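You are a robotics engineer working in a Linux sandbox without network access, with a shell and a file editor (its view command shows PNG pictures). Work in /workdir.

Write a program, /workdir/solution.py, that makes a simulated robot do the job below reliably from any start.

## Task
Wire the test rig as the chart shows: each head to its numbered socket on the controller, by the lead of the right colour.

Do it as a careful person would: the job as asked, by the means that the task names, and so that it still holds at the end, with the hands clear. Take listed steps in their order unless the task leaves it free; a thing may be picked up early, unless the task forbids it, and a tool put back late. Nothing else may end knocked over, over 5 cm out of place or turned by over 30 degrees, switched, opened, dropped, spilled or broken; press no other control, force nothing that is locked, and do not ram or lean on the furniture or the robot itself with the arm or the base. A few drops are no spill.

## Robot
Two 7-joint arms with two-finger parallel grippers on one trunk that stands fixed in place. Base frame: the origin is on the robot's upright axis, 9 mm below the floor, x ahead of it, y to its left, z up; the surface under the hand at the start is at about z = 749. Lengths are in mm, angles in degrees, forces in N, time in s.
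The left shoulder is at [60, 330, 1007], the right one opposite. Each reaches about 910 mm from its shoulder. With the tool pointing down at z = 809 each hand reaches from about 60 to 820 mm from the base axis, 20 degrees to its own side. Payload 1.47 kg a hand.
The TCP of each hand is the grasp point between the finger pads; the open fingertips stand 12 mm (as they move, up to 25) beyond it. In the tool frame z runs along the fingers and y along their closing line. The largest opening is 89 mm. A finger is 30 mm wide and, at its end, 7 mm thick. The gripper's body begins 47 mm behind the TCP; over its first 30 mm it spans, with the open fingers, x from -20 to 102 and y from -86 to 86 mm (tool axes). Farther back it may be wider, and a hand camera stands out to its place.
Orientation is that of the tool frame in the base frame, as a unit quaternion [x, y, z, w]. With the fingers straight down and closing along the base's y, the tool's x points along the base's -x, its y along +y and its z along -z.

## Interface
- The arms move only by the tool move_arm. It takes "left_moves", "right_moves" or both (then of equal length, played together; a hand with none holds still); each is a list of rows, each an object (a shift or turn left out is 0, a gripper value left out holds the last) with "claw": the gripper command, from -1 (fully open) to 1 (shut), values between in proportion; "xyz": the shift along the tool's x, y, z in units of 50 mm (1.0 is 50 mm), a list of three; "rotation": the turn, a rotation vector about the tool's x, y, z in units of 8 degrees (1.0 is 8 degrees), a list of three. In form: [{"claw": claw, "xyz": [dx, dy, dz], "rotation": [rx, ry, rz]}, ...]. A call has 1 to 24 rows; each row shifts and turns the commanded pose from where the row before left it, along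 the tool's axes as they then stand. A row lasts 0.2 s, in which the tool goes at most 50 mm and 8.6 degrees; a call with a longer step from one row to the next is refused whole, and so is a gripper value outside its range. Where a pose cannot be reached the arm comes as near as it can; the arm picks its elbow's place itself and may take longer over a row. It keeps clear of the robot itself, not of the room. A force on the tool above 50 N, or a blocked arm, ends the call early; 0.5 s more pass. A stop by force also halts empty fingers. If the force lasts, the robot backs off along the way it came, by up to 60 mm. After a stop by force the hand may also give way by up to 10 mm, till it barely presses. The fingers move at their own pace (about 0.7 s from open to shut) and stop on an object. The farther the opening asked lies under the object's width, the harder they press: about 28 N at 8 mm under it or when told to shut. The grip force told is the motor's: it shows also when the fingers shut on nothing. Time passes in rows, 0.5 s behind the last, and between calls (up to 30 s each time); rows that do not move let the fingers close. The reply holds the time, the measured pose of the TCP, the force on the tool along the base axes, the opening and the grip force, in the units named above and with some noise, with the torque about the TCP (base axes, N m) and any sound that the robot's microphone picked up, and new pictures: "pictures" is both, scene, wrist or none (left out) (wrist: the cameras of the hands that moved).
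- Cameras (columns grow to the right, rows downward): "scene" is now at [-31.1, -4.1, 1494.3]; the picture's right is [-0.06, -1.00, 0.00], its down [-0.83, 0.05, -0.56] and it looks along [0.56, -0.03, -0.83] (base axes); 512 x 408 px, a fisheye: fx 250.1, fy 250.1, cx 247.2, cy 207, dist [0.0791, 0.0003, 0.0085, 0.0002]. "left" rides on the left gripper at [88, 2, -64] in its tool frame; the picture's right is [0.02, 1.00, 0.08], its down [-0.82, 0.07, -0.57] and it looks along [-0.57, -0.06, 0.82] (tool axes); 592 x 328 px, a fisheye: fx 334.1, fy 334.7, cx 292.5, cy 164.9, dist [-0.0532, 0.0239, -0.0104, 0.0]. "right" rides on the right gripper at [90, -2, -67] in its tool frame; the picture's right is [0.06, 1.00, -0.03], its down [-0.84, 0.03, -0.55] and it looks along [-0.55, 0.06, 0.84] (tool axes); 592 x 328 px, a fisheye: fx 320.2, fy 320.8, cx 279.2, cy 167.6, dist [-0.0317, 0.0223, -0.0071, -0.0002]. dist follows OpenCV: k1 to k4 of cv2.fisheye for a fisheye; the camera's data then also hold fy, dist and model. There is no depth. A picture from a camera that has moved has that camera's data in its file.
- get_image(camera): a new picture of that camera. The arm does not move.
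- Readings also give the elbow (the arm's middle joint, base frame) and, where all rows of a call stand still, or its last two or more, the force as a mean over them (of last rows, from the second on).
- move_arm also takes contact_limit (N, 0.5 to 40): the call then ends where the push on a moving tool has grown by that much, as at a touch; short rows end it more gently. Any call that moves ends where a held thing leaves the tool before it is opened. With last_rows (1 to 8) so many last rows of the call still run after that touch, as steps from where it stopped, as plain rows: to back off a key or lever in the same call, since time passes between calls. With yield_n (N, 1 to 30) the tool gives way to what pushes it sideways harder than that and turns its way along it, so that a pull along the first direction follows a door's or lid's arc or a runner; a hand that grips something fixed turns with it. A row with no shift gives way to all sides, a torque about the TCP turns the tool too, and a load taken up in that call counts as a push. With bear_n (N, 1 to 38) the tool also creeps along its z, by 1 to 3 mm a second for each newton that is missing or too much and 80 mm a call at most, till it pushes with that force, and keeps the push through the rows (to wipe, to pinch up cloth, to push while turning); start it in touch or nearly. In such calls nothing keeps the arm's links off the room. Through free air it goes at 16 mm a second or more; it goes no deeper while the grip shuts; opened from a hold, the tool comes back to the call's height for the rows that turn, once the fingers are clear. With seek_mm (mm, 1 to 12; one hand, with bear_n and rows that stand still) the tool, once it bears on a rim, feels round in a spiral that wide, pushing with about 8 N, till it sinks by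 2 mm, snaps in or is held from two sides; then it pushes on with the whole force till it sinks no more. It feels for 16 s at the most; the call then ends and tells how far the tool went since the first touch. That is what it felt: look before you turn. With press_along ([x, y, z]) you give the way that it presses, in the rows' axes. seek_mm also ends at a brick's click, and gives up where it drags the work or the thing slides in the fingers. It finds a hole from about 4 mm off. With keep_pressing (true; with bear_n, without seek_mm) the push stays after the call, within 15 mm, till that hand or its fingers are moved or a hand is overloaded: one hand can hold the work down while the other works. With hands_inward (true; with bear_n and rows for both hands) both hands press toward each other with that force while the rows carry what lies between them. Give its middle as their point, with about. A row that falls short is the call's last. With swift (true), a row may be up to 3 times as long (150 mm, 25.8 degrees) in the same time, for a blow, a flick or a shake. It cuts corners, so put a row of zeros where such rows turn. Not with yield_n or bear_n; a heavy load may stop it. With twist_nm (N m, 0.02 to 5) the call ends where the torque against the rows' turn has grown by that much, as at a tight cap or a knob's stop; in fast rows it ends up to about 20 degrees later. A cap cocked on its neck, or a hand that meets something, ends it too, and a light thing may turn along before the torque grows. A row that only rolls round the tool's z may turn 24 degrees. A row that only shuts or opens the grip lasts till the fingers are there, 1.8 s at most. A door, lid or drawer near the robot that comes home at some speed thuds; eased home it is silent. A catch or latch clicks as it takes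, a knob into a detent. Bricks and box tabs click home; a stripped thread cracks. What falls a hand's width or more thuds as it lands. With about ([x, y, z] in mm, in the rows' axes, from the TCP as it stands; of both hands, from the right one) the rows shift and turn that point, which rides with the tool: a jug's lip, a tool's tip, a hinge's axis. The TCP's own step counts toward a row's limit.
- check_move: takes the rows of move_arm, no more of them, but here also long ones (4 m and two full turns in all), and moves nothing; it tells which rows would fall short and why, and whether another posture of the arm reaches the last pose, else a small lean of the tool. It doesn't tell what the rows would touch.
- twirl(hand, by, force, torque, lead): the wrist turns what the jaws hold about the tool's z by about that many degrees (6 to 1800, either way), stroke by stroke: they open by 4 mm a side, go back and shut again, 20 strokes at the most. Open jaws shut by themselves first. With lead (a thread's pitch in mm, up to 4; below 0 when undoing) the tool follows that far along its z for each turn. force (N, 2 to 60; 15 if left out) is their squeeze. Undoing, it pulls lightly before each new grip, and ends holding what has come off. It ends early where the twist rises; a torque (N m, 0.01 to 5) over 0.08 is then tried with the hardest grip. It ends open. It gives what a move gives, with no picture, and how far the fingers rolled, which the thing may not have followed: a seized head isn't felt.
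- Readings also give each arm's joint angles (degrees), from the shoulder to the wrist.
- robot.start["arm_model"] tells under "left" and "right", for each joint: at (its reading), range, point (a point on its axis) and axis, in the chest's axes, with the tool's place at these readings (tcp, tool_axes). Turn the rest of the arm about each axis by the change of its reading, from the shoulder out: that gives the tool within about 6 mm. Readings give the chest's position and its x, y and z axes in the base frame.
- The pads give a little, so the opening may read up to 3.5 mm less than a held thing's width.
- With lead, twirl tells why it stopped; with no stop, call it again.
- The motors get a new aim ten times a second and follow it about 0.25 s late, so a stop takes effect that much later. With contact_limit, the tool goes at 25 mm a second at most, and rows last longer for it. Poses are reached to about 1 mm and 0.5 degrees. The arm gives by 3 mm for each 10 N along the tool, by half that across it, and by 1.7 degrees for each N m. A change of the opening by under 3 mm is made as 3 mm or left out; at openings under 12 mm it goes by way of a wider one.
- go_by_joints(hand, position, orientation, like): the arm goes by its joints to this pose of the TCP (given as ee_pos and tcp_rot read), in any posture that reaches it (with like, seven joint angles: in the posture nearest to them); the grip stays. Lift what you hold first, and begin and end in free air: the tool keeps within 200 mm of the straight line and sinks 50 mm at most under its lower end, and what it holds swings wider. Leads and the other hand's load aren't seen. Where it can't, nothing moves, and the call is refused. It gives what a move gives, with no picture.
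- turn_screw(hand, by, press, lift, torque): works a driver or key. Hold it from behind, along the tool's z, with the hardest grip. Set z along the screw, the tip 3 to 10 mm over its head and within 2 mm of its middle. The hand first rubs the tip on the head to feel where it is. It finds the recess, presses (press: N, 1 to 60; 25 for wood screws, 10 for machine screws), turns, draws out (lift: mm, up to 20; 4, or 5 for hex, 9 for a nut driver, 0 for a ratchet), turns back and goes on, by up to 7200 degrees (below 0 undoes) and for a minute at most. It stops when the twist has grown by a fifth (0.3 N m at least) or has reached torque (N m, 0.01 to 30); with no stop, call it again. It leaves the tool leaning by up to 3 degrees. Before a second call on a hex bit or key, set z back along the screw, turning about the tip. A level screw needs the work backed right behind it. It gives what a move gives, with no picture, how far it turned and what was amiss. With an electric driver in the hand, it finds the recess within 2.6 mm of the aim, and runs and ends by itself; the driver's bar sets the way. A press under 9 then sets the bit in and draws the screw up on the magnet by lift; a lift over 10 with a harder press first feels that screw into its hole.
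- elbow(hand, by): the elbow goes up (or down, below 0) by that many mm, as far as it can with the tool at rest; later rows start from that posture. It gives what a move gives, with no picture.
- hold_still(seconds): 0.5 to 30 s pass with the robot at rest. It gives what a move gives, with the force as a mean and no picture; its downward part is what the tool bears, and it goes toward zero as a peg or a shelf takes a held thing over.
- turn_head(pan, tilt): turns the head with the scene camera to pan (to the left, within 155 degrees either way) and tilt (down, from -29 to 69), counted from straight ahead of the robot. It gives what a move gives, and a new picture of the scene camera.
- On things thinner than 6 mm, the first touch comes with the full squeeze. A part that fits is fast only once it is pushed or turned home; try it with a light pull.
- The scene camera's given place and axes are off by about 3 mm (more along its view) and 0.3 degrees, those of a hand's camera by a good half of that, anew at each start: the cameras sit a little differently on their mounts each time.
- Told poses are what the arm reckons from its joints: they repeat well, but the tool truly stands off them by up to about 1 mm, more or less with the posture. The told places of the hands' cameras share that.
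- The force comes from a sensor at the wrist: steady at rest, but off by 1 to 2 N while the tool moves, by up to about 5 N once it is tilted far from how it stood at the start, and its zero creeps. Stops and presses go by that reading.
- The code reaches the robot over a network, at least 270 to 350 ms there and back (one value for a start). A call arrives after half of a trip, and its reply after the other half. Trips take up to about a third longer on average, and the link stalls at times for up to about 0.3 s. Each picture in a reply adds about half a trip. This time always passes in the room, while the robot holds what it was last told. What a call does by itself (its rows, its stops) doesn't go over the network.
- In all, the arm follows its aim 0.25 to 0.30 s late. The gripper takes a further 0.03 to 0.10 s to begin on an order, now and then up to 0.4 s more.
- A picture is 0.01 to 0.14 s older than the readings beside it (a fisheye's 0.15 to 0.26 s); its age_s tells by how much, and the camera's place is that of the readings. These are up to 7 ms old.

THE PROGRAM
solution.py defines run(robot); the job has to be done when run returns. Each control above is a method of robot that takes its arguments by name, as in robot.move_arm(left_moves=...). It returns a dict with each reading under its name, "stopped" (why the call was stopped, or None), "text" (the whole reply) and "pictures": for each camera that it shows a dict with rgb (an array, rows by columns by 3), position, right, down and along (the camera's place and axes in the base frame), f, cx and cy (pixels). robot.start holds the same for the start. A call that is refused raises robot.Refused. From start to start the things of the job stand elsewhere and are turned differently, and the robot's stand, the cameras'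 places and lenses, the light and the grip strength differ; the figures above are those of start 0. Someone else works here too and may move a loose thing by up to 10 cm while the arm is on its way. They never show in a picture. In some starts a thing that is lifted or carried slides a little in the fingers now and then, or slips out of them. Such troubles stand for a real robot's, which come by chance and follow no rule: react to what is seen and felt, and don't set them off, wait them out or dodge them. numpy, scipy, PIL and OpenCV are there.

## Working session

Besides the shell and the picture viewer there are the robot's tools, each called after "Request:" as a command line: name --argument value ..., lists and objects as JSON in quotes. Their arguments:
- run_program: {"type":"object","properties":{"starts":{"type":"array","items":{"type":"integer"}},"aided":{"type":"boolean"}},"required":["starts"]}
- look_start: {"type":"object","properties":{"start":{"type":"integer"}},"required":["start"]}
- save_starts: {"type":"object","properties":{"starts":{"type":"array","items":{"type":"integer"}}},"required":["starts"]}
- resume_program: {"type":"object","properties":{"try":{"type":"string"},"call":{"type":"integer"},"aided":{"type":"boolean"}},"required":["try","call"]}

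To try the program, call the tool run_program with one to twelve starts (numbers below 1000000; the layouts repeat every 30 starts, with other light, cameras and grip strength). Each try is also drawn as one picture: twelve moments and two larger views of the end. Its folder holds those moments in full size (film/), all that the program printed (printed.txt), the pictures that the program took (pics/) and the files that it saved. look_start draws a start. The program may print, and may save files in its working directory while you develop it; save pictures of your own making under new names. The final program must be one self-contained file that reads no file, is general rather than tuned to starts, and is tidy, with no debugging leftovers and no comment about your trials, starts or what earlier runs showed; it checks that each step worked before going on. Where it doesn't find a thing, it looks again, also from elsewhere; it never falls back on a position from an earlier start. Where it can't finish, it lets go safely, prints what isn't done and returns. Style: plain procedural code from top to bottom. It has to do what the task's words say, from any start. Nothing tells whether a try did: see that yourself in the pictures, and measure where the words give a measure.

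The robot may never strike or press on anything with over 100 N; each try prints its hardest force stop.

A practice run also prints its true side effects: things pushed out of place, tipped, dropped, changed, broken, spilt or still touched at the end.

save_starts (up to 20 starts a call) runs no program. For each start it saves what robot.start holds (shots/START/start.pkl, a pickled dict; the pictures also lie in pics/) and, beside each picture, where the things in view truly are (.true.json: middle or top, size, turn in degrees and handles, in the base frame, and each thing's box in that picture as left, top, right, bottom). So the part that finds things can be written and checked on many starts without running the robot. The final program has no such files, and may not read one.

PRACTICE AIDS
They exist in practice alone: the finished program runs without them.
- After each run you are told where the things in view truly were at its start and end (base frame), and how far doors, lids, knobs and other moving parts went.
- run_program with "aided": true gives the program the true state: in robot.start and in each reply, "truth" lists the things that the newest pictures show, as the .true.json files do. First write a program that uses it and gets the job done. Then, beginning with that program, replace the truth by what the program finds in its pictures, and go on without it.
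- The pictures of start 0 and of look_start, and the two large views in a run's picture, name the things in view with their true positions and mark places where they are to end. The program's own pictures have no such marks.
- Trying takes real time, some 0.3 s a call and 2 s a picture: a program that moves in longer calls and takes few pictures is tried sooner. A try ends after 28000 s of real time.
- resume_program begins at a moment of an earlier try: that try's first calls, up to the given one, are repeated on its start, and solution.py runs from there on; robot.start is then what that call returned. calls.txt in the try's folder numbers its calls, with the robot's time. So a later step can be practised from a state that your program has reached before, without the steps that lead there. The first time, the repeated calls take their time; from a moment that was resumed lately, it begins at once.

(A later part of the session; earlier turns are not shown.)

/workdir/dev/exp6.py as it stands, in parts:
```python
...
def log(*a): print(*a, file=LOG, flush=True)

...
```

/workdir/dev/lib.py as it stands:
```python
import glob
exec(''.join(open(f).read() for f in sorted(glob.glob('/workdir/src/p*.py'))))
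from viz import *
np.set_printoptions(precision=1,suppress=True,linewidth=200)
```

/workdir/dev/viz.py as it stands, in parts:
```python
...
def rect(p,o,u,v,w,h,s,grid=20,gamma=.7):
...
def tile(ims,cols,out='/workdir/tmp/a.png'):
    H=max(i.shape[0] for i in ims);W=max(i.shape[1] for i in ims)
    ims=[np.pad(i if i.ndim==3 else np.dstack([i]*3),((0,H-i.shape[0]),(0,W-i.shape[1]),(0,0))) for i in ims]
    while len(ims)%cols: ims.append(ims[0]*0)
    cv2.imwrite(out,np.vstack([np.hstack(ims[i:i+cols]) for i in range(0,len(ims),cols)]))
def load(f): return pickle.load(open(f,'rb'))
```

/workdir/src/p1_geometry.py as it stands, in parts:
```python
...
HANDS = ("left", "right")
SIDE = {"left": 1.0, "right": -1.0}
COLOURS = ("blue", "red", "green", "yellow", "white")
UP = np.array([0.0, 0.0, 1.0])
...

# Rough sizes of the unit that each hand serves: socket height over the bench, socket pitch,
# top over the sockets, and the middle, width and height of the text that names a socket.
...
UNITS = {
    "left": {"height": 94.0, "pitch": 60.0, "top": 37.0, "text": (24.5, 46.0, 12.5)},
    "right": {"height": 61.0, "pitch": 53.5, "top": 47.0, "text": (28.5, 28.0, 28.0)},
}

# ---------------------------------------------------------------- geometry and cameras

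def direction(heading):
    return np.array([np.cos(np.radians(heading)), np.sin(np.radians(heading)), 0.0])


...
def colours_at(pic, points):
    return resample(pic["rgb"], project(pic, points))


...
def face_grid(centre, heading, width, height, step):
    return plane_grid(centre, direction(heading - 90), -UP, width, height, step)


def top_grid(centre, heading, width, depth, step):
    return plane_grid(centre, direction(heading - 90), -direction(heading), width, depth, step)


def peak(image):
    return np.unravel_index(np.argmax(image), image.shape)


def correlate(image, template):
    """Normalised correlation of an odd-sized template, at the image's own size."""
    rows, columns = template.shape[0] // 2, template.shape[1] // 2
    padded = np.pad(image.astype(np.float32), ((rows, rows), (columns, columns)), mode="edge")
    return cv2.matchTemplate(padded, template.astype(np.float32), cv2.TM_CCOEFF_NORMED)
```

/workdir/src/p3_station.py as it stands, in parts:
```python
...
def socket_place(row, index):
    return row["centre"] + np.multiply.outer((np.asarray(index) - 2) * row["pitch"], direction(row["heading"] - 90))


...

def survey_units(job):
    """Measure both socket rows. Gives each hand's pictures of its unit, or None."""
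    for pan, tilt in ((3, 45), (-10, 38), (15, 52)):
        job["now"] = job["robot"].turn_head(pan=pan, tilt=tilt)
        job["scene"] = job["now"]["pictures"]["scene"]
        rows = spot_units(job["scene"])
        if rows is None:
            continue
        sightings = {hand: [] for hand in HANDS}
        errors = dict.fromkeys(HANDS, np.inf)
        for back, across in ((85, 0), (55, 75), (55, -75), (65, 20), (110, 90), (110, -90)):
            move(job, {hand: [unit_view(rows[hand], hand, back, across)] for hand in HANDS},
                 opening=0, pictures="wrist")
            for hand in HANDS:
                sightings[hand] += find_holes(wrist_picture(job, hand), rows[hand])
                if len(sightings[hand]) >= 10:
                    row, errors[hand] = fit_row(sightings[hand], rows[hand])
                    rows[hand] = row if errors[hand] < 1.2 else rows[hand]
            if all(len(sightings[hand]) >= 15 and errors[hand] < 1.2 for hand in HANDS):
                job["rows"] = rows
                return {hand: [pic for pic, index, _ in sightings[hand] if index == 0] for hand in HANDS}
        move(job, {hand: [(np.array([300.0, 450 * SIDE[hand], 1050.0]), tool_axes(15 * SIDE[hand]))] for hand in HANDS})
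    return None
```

View /workdir/tmp/a.png

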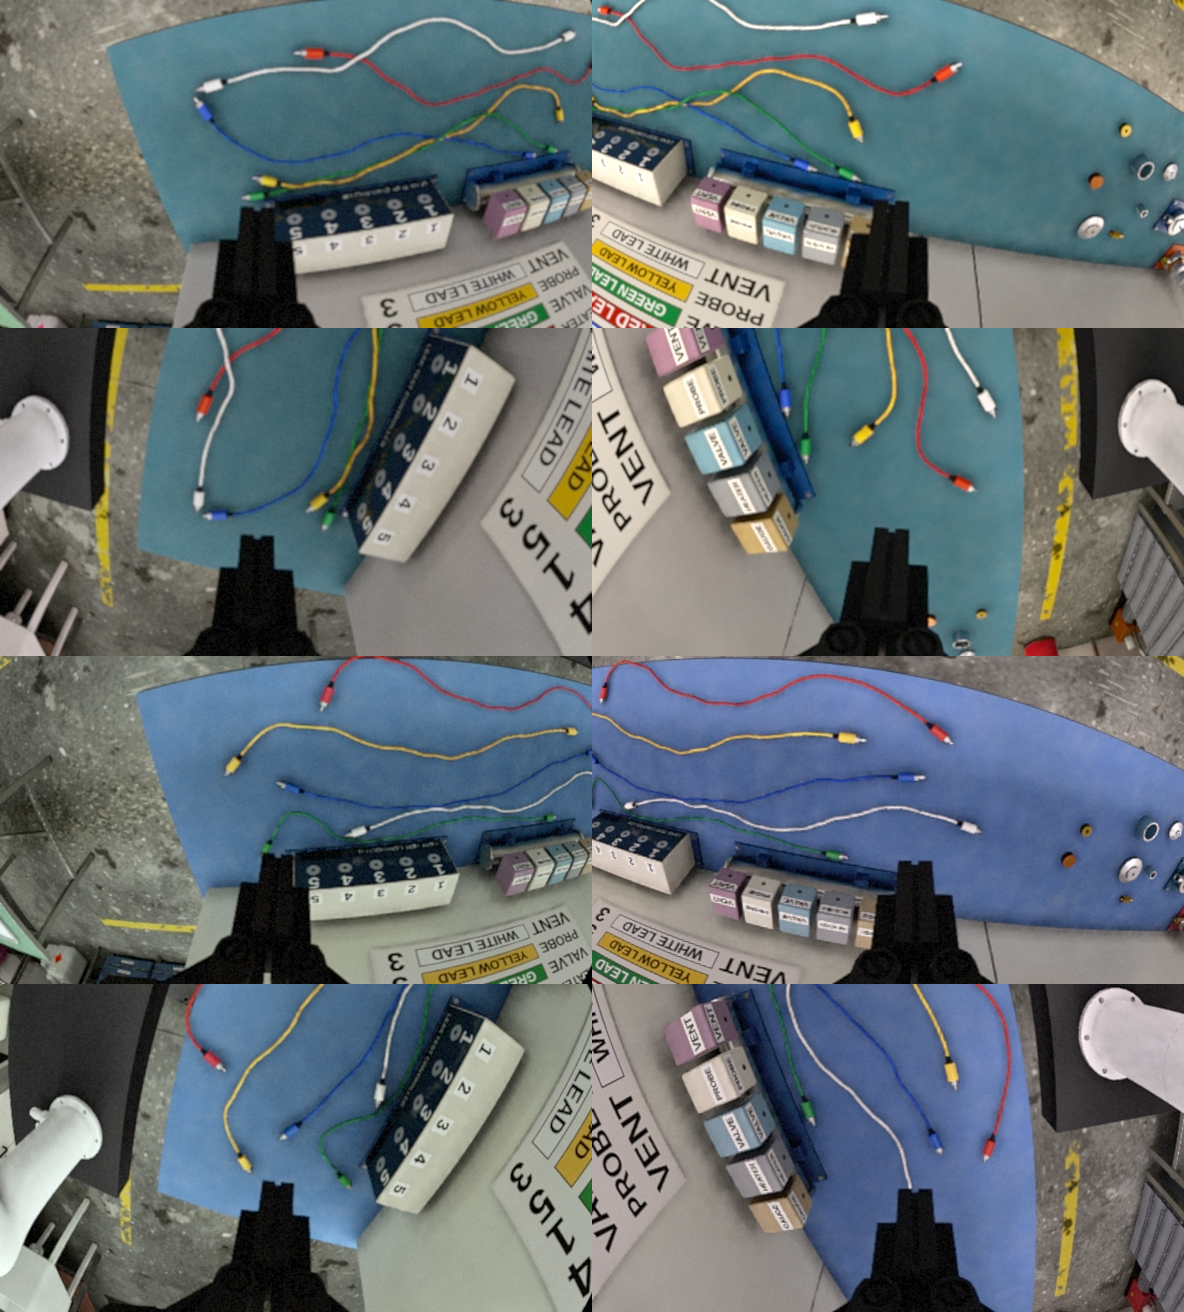

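```bash
cd /workdir && cat >> dev/lib.py <<'E'
def station(job):
    rows=job['rows']; hd=(rows["left"]["heading"] + rows["right"]["heading"]) / 2
    return (rows["left"]["centre"] + rows["right"]["centre"]) / 2 - 77.5 * UP, hd
def truths(s,run='009'):
    T={}
    for f in glob.glob(f'/workdir/runs/{run}_start{s}/w*.pkl'):
        for t in load(f)['pic'].get('truth') or []:
            if 'plug' in t['name']: T[(t['name'],tuple(np.round(np.array(t['centre'])/30)))]=t
    out=[]
    for t in T.values():
        if all(np.linalg.norm(np.subtract(t['centre'],o['centre']))>5 for o in out): out.append(t)
    return out
E
python -c "
import sys; sys.path.insert(0,'dev')
from lib import *
for s in range(10):
  T=truths(s)
  for h in HANDS:
    d=load(glob.glob(f'runs/009_start{s}/w*_{h}_overB.pkl')[0]);p=d['pic'];o,hd=station(d['job'])
    g=top_grid(o-150*direction(hd)+SIDE[h]*300*direction(hd+90),hd,200,250,3)
    out=[np.median(colours_at(p,g).reshape(-1,3),0).astype(int)]
    for c in COLOURS:
      t=max([t for t in T if t['name']==c+' plug'],key=lambda t:t['centre'][1]*SIDE[h])
      out.append(colours_at(p,np.array(t['centre'])[None,None])[0,0].astype(int))
    print(s,h[0],*out, round(t['centre'][2]-o[2],1), np.round([d['job']['rows'][h]['centre'][2]-t['centre'][2]+6.8,d['job']['rows'][h]['pitch']],1))
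"
```

```text
0 l [46 84 92] [ 28  61 184] [206  42  13] [ 24 120  49] [234 187   7] [255 247 238] 7.4 [94.9 60. ]
0 r [39 69 79] [ 39  65 159] [178  43  22] [ 36 118  56] [171 145  27] [202 199 199] 7.4 [59.  53.8]
1 l [47 81 88] [ 23  59 141] [172  24  27] [ 32 114  38] [242 207  43] [216 222 203] 9.9 [89.6 57.6]
1 r [49 82 95] [ 39  82 178] [218  47  61] [ 33 116  38] [246 205  53] [215 212 215] 9.9 [59.2 51.2]
2 l [32 70 81] [ 21  58 144] [177  28  39] [29 93 34] [213 167  41] [200 191 190] 4.9 [96.3 61.4]
2 r [37 81 95] [ 44  89 188] [170  44  41] [ 31 105  45] [194 176  35] [207 225 222] 4.9 [62.4 54.5]
3 l [ 54  90 115] [ 23  54 133] [145  30  25] [23 86 38] [153 130  42] [185 197 190] 4.4 [96.4 60.8]
3 r [ 75 108 141] [ 27  52 135] [187  65  51] [ 58 141  82] [225 210  77] [224 228 228] 4.4 [63.4 53.8]
4 l [ 47  87 114] [ 51  84 211] [214  71  42] [ 48 137  80] [229 216  68] [239 241 254] 8.5 [90.9 58. ]
4 r [ 48  91 105] [ 43  78 176] [216  57  46] [ 38 116  54] [238 215  64] [244 241 244] 8.5 [60.6 51.4]
5 l [ 49  66 113] [ 38  60 146] [177  42  36] [36 96 48] [226 182  60] [2 3 2] 9.5 [90.4 57.6]
5 r [ 52  83 116] [ 40  80 154] [165  42  50] [25 97 31] [213 187  60] [196 207 197] 9.5 [59.1 50.9]
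6 l [41 77 92] [ 42  84 168] [175  39  31] [ 41 116  49] [227 205  46] [190 196 172] 9.0 [91.8 58.3]
6 r [43 76 93] [ 39  72 162] [196  46  31] [ 36 116  48] [225 201  43] [195 197 177] 9.0 [58.9 52.1]
7 l [ 52  78 143] [ 41  72 217] [225  55  29] [ 44 141  79] [255 237  54] [242 232 246] 6.2 [94.9 60. ]
7 r [ 58  80 126] [4 3 5] [195  49  34] [ 49 142  76] [244 219  71] [218 208 207] 6.2 [61.3 53.4]
8 l [29 57 67] [ 26  54 116] [146  35  34] [32 91 37] [176 152  46] [165 166 155] 8.3 [93.8 57.1]
8 r [42 73 89] [ 24  45 114] [169  53  35] [ 39 111  53] [192 173  45] [173 175 164] 9.3 [57.2 51.5]
9 l [ 46  80 111] [ 35  56 131] [189  54  37] [ 38 110  53] [204 169  46] [217 208 194] 9.5 [90.6 56.9]
9 r [ 46  88 135] [ 43  76 189] [179  42  20] [ 34 122  61] [182 151  24] [198 193 191] 9.5 [59.1 50.2]
```

```bash
cd /workdir && python -c "
import sys; sys.path.insert(0,'dev')
from lib import *
ims=[]
for s,h,tag in ((5,'left','overB'),(7,'left','close'),(3,'right','overB'),(5,'right','close')):
    d=load(glob.glob(f'runs/009_start{s}/w*_{h}_{tag}.pkl')[0]);p=d['pic']
    im=ndimage.gaussian_filter(p['rgb'].astype(np.float32),(.7,.7,0));R,G,B=im.transpose(2,0,1)
    b=np.log((B+8)/((R+G)/2+8))
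    ims+= [(255*(p['rgb'][...,::-1]/255.)**.7).astype(np.uint8), cv2.applyColorMap(np.clip(b*200,0,255).astype(np.uint8),cv2.COLORMAP_JET)]
tile(ims,2)
"
```

```text
(no output)
```

View /workdir/tmp/a.png

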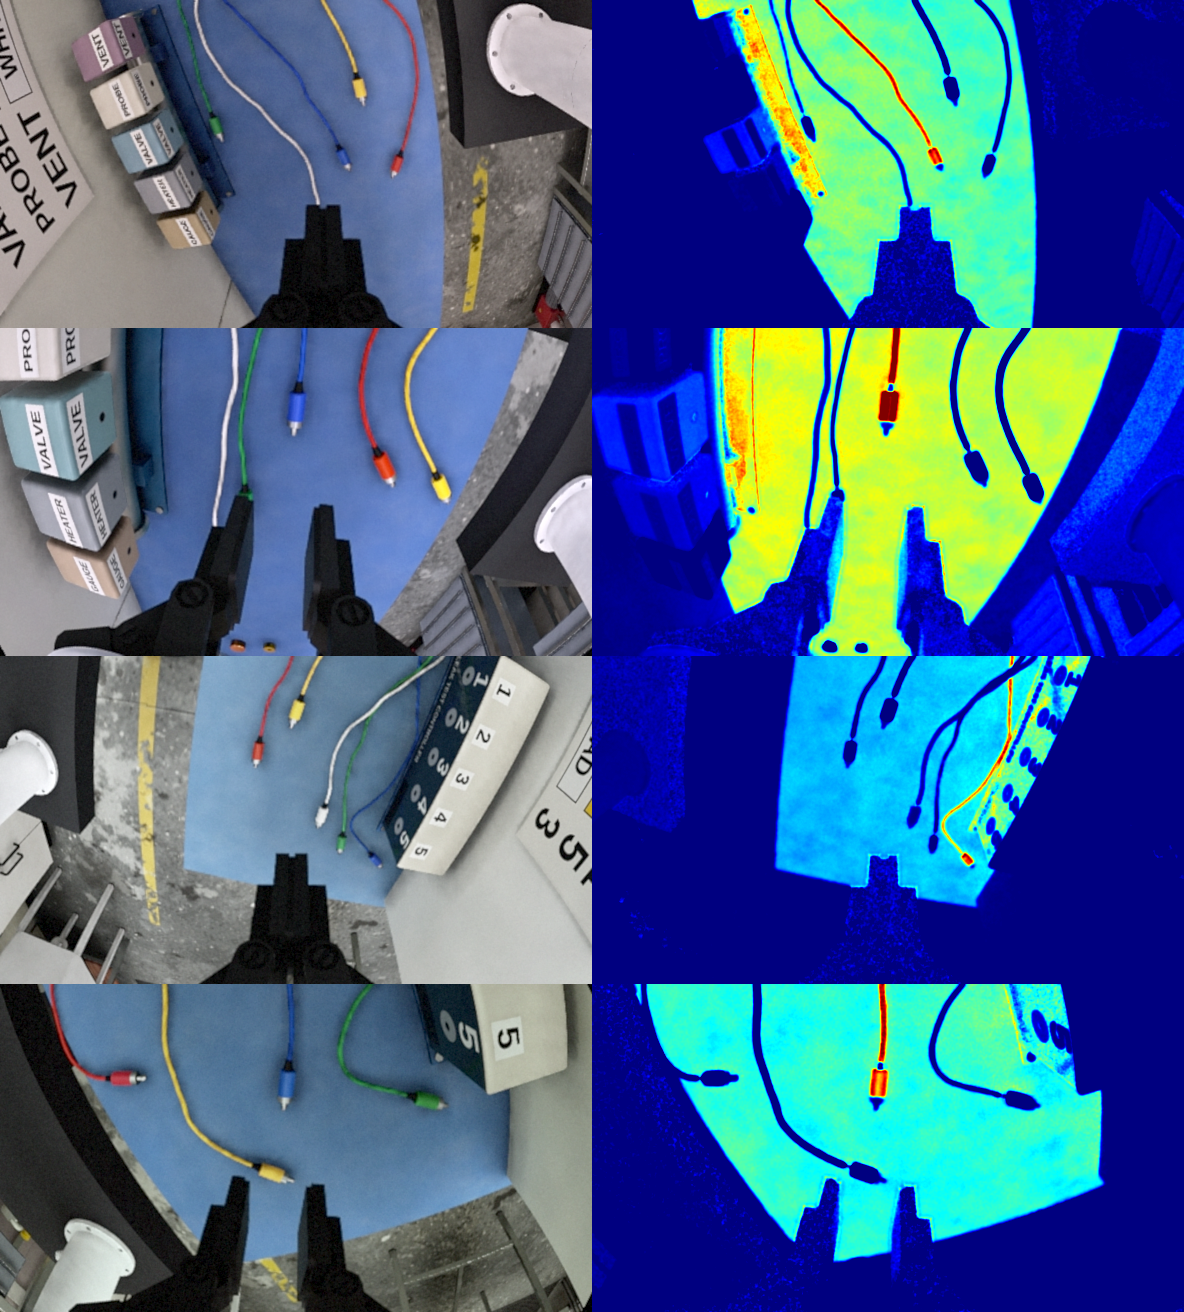

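```bash
cd /workdir && grep -h "^seek" runs/008_start{0,3,28}/printed.txt | sed 's/.*J \[[^]]*\]//' | cut -c1-420; python -c "
import sys; sys.path.insert(0,'dev')
from lib import *
ims=[]
for s in (0,3,5,8):
    sc=load(f'runs/009_start{s}/scene.pkl')
    d=load(glob.glob(f'runs/009_start{s}/w*_left_overB.pkl')[0]);o,hd=station(d['job'])
    ims.append(rect(sc,o+88*direction(hd)+335*UP,direction(hd-90),-UP,560,380,1,grid=40))
    col=[]
    for h in HANDS:
      row=d['job']['rows'][h];z,w,hh=UNITS[h]['text']
      for f in sorted(glob.glob(f'runs/009_start{s}/w*_{h}_survey_units.pkl'))[:3]:
        p=load(f)['pic']
        col.append(rect(p,row['centre']+z*UP,direction(row['heading']-90),-UP,320,36,1.75,grid=0))
    ims.append(np.vstack(col))
tile(ims,2)
"
```

```text
 ['the left tool went since the first touch: [6.6, -1.1, 1.3]', 'heard: snap', 'stopped in row 4 (left hand): it sank and bears again, or is held from two sides; the commanded pose is now the measured one']
 ['the right tool went since the first touch: [8.4, 0.1, 0.7]', 'heard: snap', 'stopped in row 4 (right hand): it sank and bears again, or is held from two sides; the commanded pose is now the measured one']
 ['the left tool went since the first touch: [8.1, 0.5, 1.2]', 'heard: snap', 'stopped in row 4 (left hand): it sank and bears again, or is held from two sides; the commanded pose is now the measured one']
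 ['the right tool went since the first touch: [8.1, 1.2, 2.6]', 'stopped in row 4 (right hand): it sank and bears again, or is held from two sides; the commanded pose is now the measured one']
 ['the left tool went since the first touch: [9.7, 0.2, 1.0]', 'heard: snap', 'stopped in row 4 (left hand): it sank and bears again, or is held from two sides; the commanded pose is now the measured one']
 ['the right tool went since the first touch: [5.6, 0.6, 0.5]', 'stopped in row 4 (right hand): it sank and bears again, or is held from two sides; the commanded pose is now the measured one']
```

View /workdir/tmp/a.png

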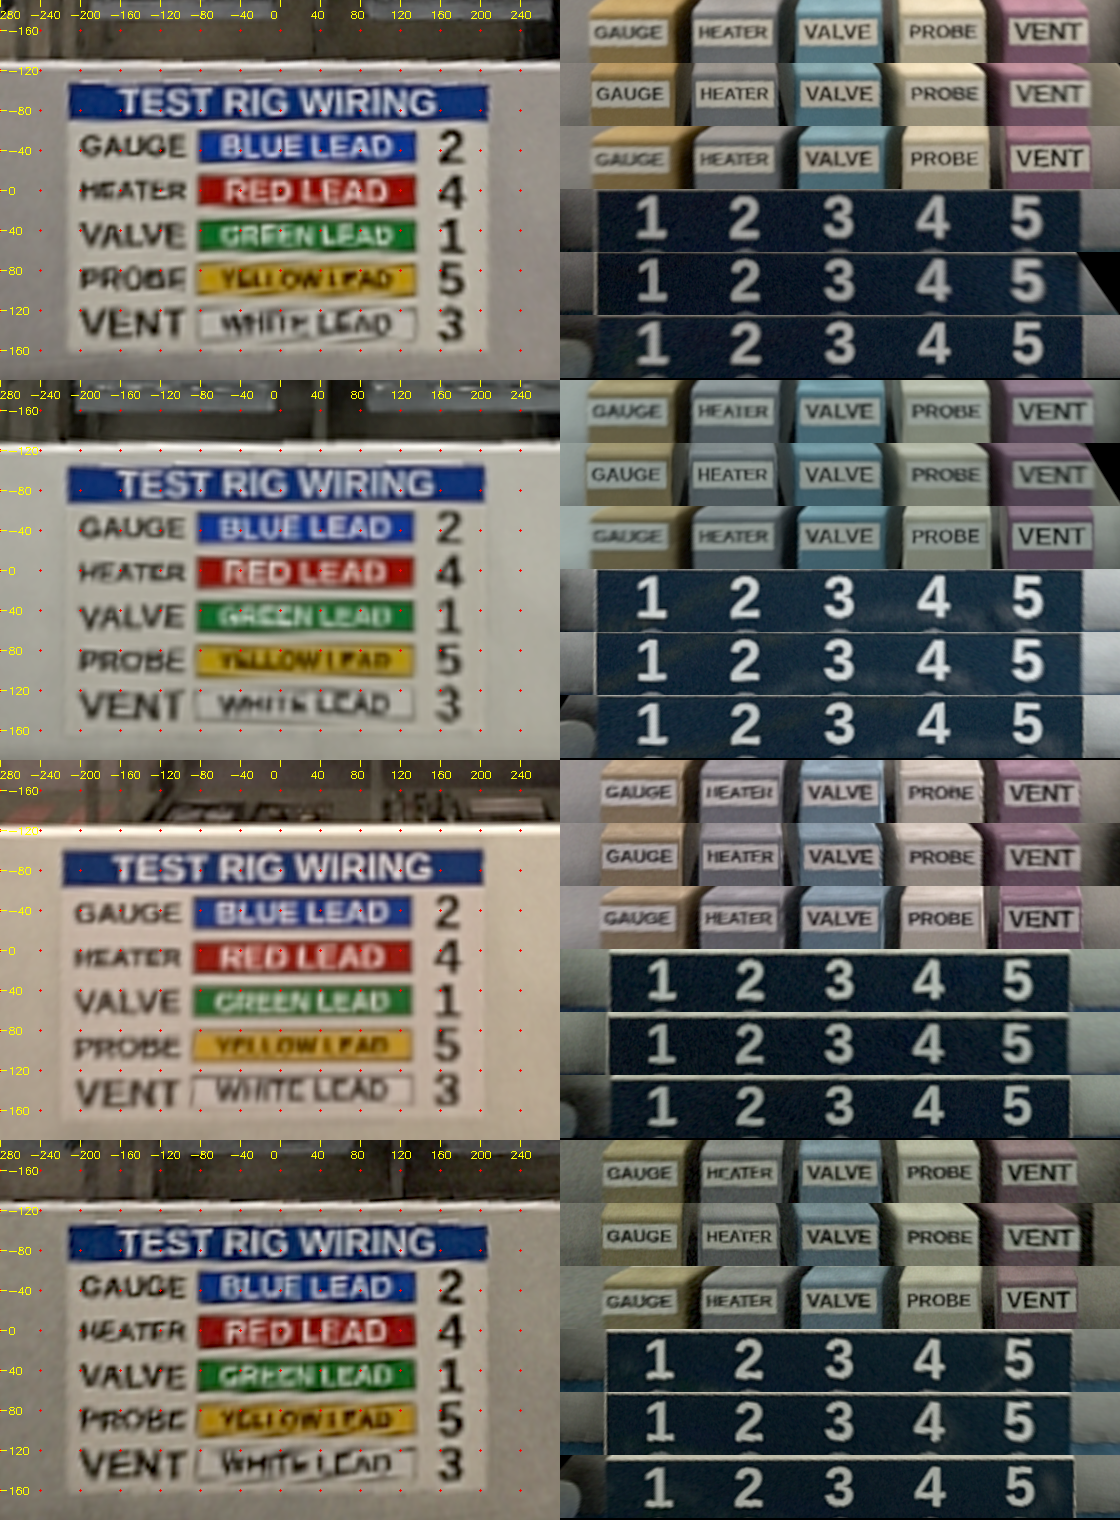

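```bash
cd /workdir && python - <<'E'
s=open('src/p1_geometry.py').read()
old=s[s.index('# Rough sizes'):s.index('# ---------------------------------------------------------------- geometry')]
new='''# Rough sizes of the unit that each hand serves: socket height over the bench, socket pitch, top
# over the sockets and half its width. "text" is the rise, width and height of what names a socket,
# "column" is where that text stands on the chart and how much larger it is there.
NOMINAL_BENCH = 742.0
UNITS = {
    "left": {"height": 94.5, "pitch": 60.0, "top": 37.0, "half": 158.0, "text": (24.5, 42.0, 11.0),
             "column": (-146.0, 2.7)},
    "right": {"height": 61.5, "pitch": 53.5, "top": 47.0, "half": 141.0, "text": (28.5, 26.0, 27.0),
              "column": (171.0, 1.5)},
}


'''
open('src/p1_geometry.py','w').write(s.replace(old,new))
E
cat > src/p4_chart.py <<'E'
# ---------------------------------------------------------------- the chart

def colour_of(rgb, paper):
    """The lead colour whose hue is nearest to that of a printed band."""
    samples = {"blue": (45, 85, 190), "red": (200, 45, 45), "green": (45, 145, 70),
               "yellow": (240, 195, 40), "white": (240, 240, 240)}
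    return min(COLOURS, key=lambda colour: np.std(np.log((240 * rgb / paper + 25) / np.add(samples[colour], 25))))


def text_match(job, hand, pics, index, line):
    """How much the text over a socket looks like the text in a line of the chart."""
    row, unit = job["rows"][hand], UNITS[hand]
    rise, width, height = np.multiply(unit["text"], row["pitch"] / unit["pitch"])
    offset, zoom = unit["column"]
    step = 1.0 / zoom
    grid = face_grid(socket_place(row, index) + rise * UP, row["heading"], width, height, step)
    labels = [ndimage.gaussian_filter(colours_at(pic, grid).mean(axis=2), 1.2) * SIDE[hand] for pic in pics]
    entry = line + offset * direction(job["heading"] - 90)
    matches = []
    for scale in np.arange(0.88, 1.13, 0.02):
        grid = face_grid(entry, job["heading"], (width * zoom + 24) * scale, (height * zoom + 20) * scale, scale)
        printed = colours_at(job["scene"], grid).mean(axis=2)
        matches.append([cv2.matchTemplate(printed, label, cv2.TM_CCOEFF_NORMED).max() for label in labels])
    return np.median(np.max(matches, axis=0))


def read_chart(job, unit_pics):
    """The socket index for each hand and colour, from the scene picture; None if it isn't clear."""
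    grid = face_grid(station_point(job, WALL, 0, 420), job["heading"], 640, 200, 2.0)
    rgb = colours_at(job["scene"], grid)
    title = correlate(np.log((rgb[..., 2] + 8) / (rgb[..., 0] + 8)), np.pad(np.ones((17, 209)), ((8, 8), (10, 10))))
    if title.max() < 0.4:
        return None
    lines = [grid[peak(title)] - 44.4 * (i + 1) * UP for i in range(5)]
    colours = []
    for line in lines:
        strip = colours_at(job["scene"], face_grid(line + 25 * direction(job["heading"] - 90), job["heading"], 380, 24, 2.0))
        band, paper = np.concatenate([strip[:, 44:52], strip[:, 139:147]]), strip[:, -12:]
        colours.append(colour_of(np.median(band, axis=(0, 1)), np.median(paper, axis=(0, 1))))
    sockets = {}
    for hand in HANDS:
        matches = np.array([[text_match(job, hand, unit_pics[hand], index, line) for index in range(5)] for line in lines])
        pairs = linear_sum_assignment(-matches)
        job.setdefault("dbg", []).append(matches)
        if matches[pairs].min() < 0.5:
            return None
        sockets.update({(hand, colours[line]): int(index) for line, index in zip(*pairs)})
    return sockets if len(sockets) == 10 else None


E
python - <<'E'
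s=open('/workdir/src/p3_station.py').read()
s=s.replace('''                job["rows"] = rows
''','''                job["rows"], job["heading"] = rows, (rows["left"]["heading"] + rows["right"]["heading"]) / 2
                job["origin"] = np.mean([rows[hand]["centre"] - unit_size(rows, hand, "height") * UP for hand in HANDS], axis=0)
''')
s=s.replace('''def survey_units(job):''','''def unit_size(rows, hand, name):
    return UNITS[hand][name] * rows[hand]["pitch"] / UNITS[hand]["pitch"]


def survey_units(job):''')
s+='''def station_axes(job):
    return np.array([direction(job["heading"]), direction(job["heading"] + 90), UP])


def station_point(job, depth, across, height):
    """A place by its depth behind the units' faces, its way left of their middle and its height."""
    return job["origin"] + np.array([depth, across, height]) @ station_axes(job)


def on_station(job, points):
    return (points - job["origin"]) @ station_axes(job).T


'''
open('/workdir/src/p3_station.py','w').write(s)
s=open('/workdir/src/p1_geometry.py').read()
s=s.replace('''

# ---------------------------------------------------------------- geometry''','''
# The wall's and the bench's front edge's depth behind the units' faces, and the leads' room to each side.
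WALL, FRONT, ROOM = 88.0, -315.0, 525.0


# ---------------------------------------------------------------- geometry''',1)
open('/workdir/src/p1_geometry.py','w').write(s)
E
cat >> dev/lib.py <<'E'
def mkjob(d):
    job=dict(d['job']);rows=job['rows']
    job.setdefault("heading",(rows["left"]["heading"] + rows["right"]["heading"]) / 2)
    job.setdefault("origin",np.mean([rows[hand]["centre"] - unit_size(rows, hand, "height") * UP for hand in HANDS], axis=0))
    job.setdefault('seated',set()); job.setdefault('sockets',{})
    return job
E
python -c "
import sys,time; sys.path.insert(0,'dev')
from lib import *
np.set_printoptions(precision=2)
for r in glob.glob('runs/00[89]_start*'):
    job=mkjob(load(sorted(glob.glob(r+'/w*.pkl'))[-1]));job['scene']=load(r+'/scene.pkl')
    pics={h:[load(f)['pic'] for f in glob.glob(r+f'/w*_{h}_survey_units.pkl')] for h in HANDS}
    t=time.time();so=read_chart(job,pics)
    out=[]
    for m in job.get('dbg',[]):
        a=np.sort(m,1);out+=[a[:,-1].min(),(a[:,-1]-a[:,-2]).min()]
    R=job['rows']
    print(r,so and list(so.values()),so and ''.join(c[0] for h,c in so),np.array(out),round(time.time()-t,1),len(pics['left']),'|',on_station(job,R['left']['centre']),on_station(job,R['right']['centre'])[2].round(1),np.array([R['left']['heading']-R['right']['heading'],R['left']['pitch']/R['right']['pitch']]))
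"
```

```text
runs/008_start10 [0, 1, 2, 3, 4, 1, 3, 0, 4, 2] brgywbrgyw [0.87 0.14 0.93 0.14] 1.1 3 | [  1.92 189.42  96.29] 63.7 [-0.49  1.13]
runs/008_start16 [0, 1, 2, 3, 4, 1, 3, 0, 4, 2] brgywbrgyw [0.91 0.1  0.89 0.12] 1.2 3 | [ -0.28 189.5   95.18] 63.3 [0.43 1.13]
runs/009_start3 [0, 1, 2, 3, 4, 1, 3, 0, 4, 2] brgywbrgyw [0.9  0.12 0.89 0.1 ] 1.1 3 | [ -0.68 189.57  95.34] 62.3 [0.01 1.13]
runs/008_start26 [0, 1, 2, 3, 4, 1, 3, 0, 4, 2] brgywbrgyw [0.91 0.1  0.94 0.08] 1.1 3 | [  0.02 189.78  94.85] 62.2 [-0.15  1.13]
runs/008_start0 [0, 1, 2, 3, 4, 1, 3, 0, 4, 2] brgywbrgyw [0.9  0.14 0.94 0.14] 1.1 3 | [  0.74 189.87  94.9 ] 60.8 [0.39 1.13]
runs/008_start3 [0, 1, 2, 3, 4, 1, 3, 0, 4, 2] brgywbrgyw [0.89 0.11 0.91 0.11] 1.1 3 | [ -0.47 189.71  95.53] 62.9 [-0.06  1.13]
runs/009_start9 [0, 1, 2, 3, 4, 1, 3, 0, 4, 2] brgywbrgyw [0.89 0.15 0.94 0.12] 1.1 3 | [  1.57 188.37  89.38] 57.9 [-0.4   1.13]
runs/008_start5 [0, 1, 2, 3, 4, 1, 3, 0, 4, 2] brgywbrgyw [0.92 0.12 0.92 0.1 ] 1.1 3 | [ -1.08 189.76  90.27] 58.2 [-0.3   1.13]
runs/009_start8 [0, 1, 2, 3, 4, 1, 3, 0, 4, 2] brgywbrgyw [0.88 0.16 0.93 0.13] 1.1 3 | [ -2.14 189.33  92.36] 56.8 [0.02 1.11]
runs/008_start28 [0, 1, 2, 3, 4, 1, 3, 0, 4, 2] brgywbrgyw [0.88 0.14 0.92 0.16] 1.1 3 | [ -0.41 190.24  96.91] 62.2 [0.23 1.12]
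runs/009_start7 [0, 1, 2, 3, 4, 1, 3, 0, 4, 2] brgywbrgyw [0.92 0.13 0.9  0.08] 1.1 3 | [ -0.55 190.34  94.73] 61.0 [-0.14  1.12]
runs/009_start1 [0, 1, 2, 3, 4, 1, 3, 0, 4, 2] brgywbrgyw [0.89 0.13 0.95 0.17] 1.1 3 | [ -1.74 190.36  90.02] 59.6 [-0.07  1.12]
runs/009_start0 [0, 1, 2, 3, 4, 1, 3, 0, 4, 2] brgywbrgyw [0.91 0.12 0.95 0.14] 1.2 3 | [ -0.18 189.66  96.11] 60.2 [0.36 1.12]
runs/009_start5 [0, 1, 2, 3, 4, 1, 3, 0, 4, 2] brgywbrgyw [0.9  0.13 0.91 0.12] 2.0 6 | [ -0.01 189.86  90.26] 59.0 [-0.1   1.13]
runs/009_start2 [0, 1, 2, 3, 4, 1, 3, 0, 4, 2] brgywbrgyw [0.9  0.16 0.95 0.15] 1.2 3 | [  0.64 190.33  96.63] 62.7 [0.02 1.13]
runs/009_start4 [0, 1, 2, 3, 4, 1, 3, 0, 4, 2] brgywbrgyw [0.89 0.15 0.95 0.17] 1.1 3 | [ -1.56 190.23  90.37] 60.1 [0.16 1.13]
runs/008_start15 [0, 1, 2, 3, 4, 1, 3, 0, 4, 2] brgywbrgyw [0.9  0.15 0.94 0.12] 1.2 3 | [  0.08 190.32  93.91] 62.5 [0.21 1.14]
runs/009_start6 [0, 1, 2, 3, 4, 1, 3, 0, 4, 2] brgywbrgyw [0.92 0.15 0.84 0.12] 1.1 3 | [ -0.62 189.82  92.31] 59.4 [0.44 1.12]
```

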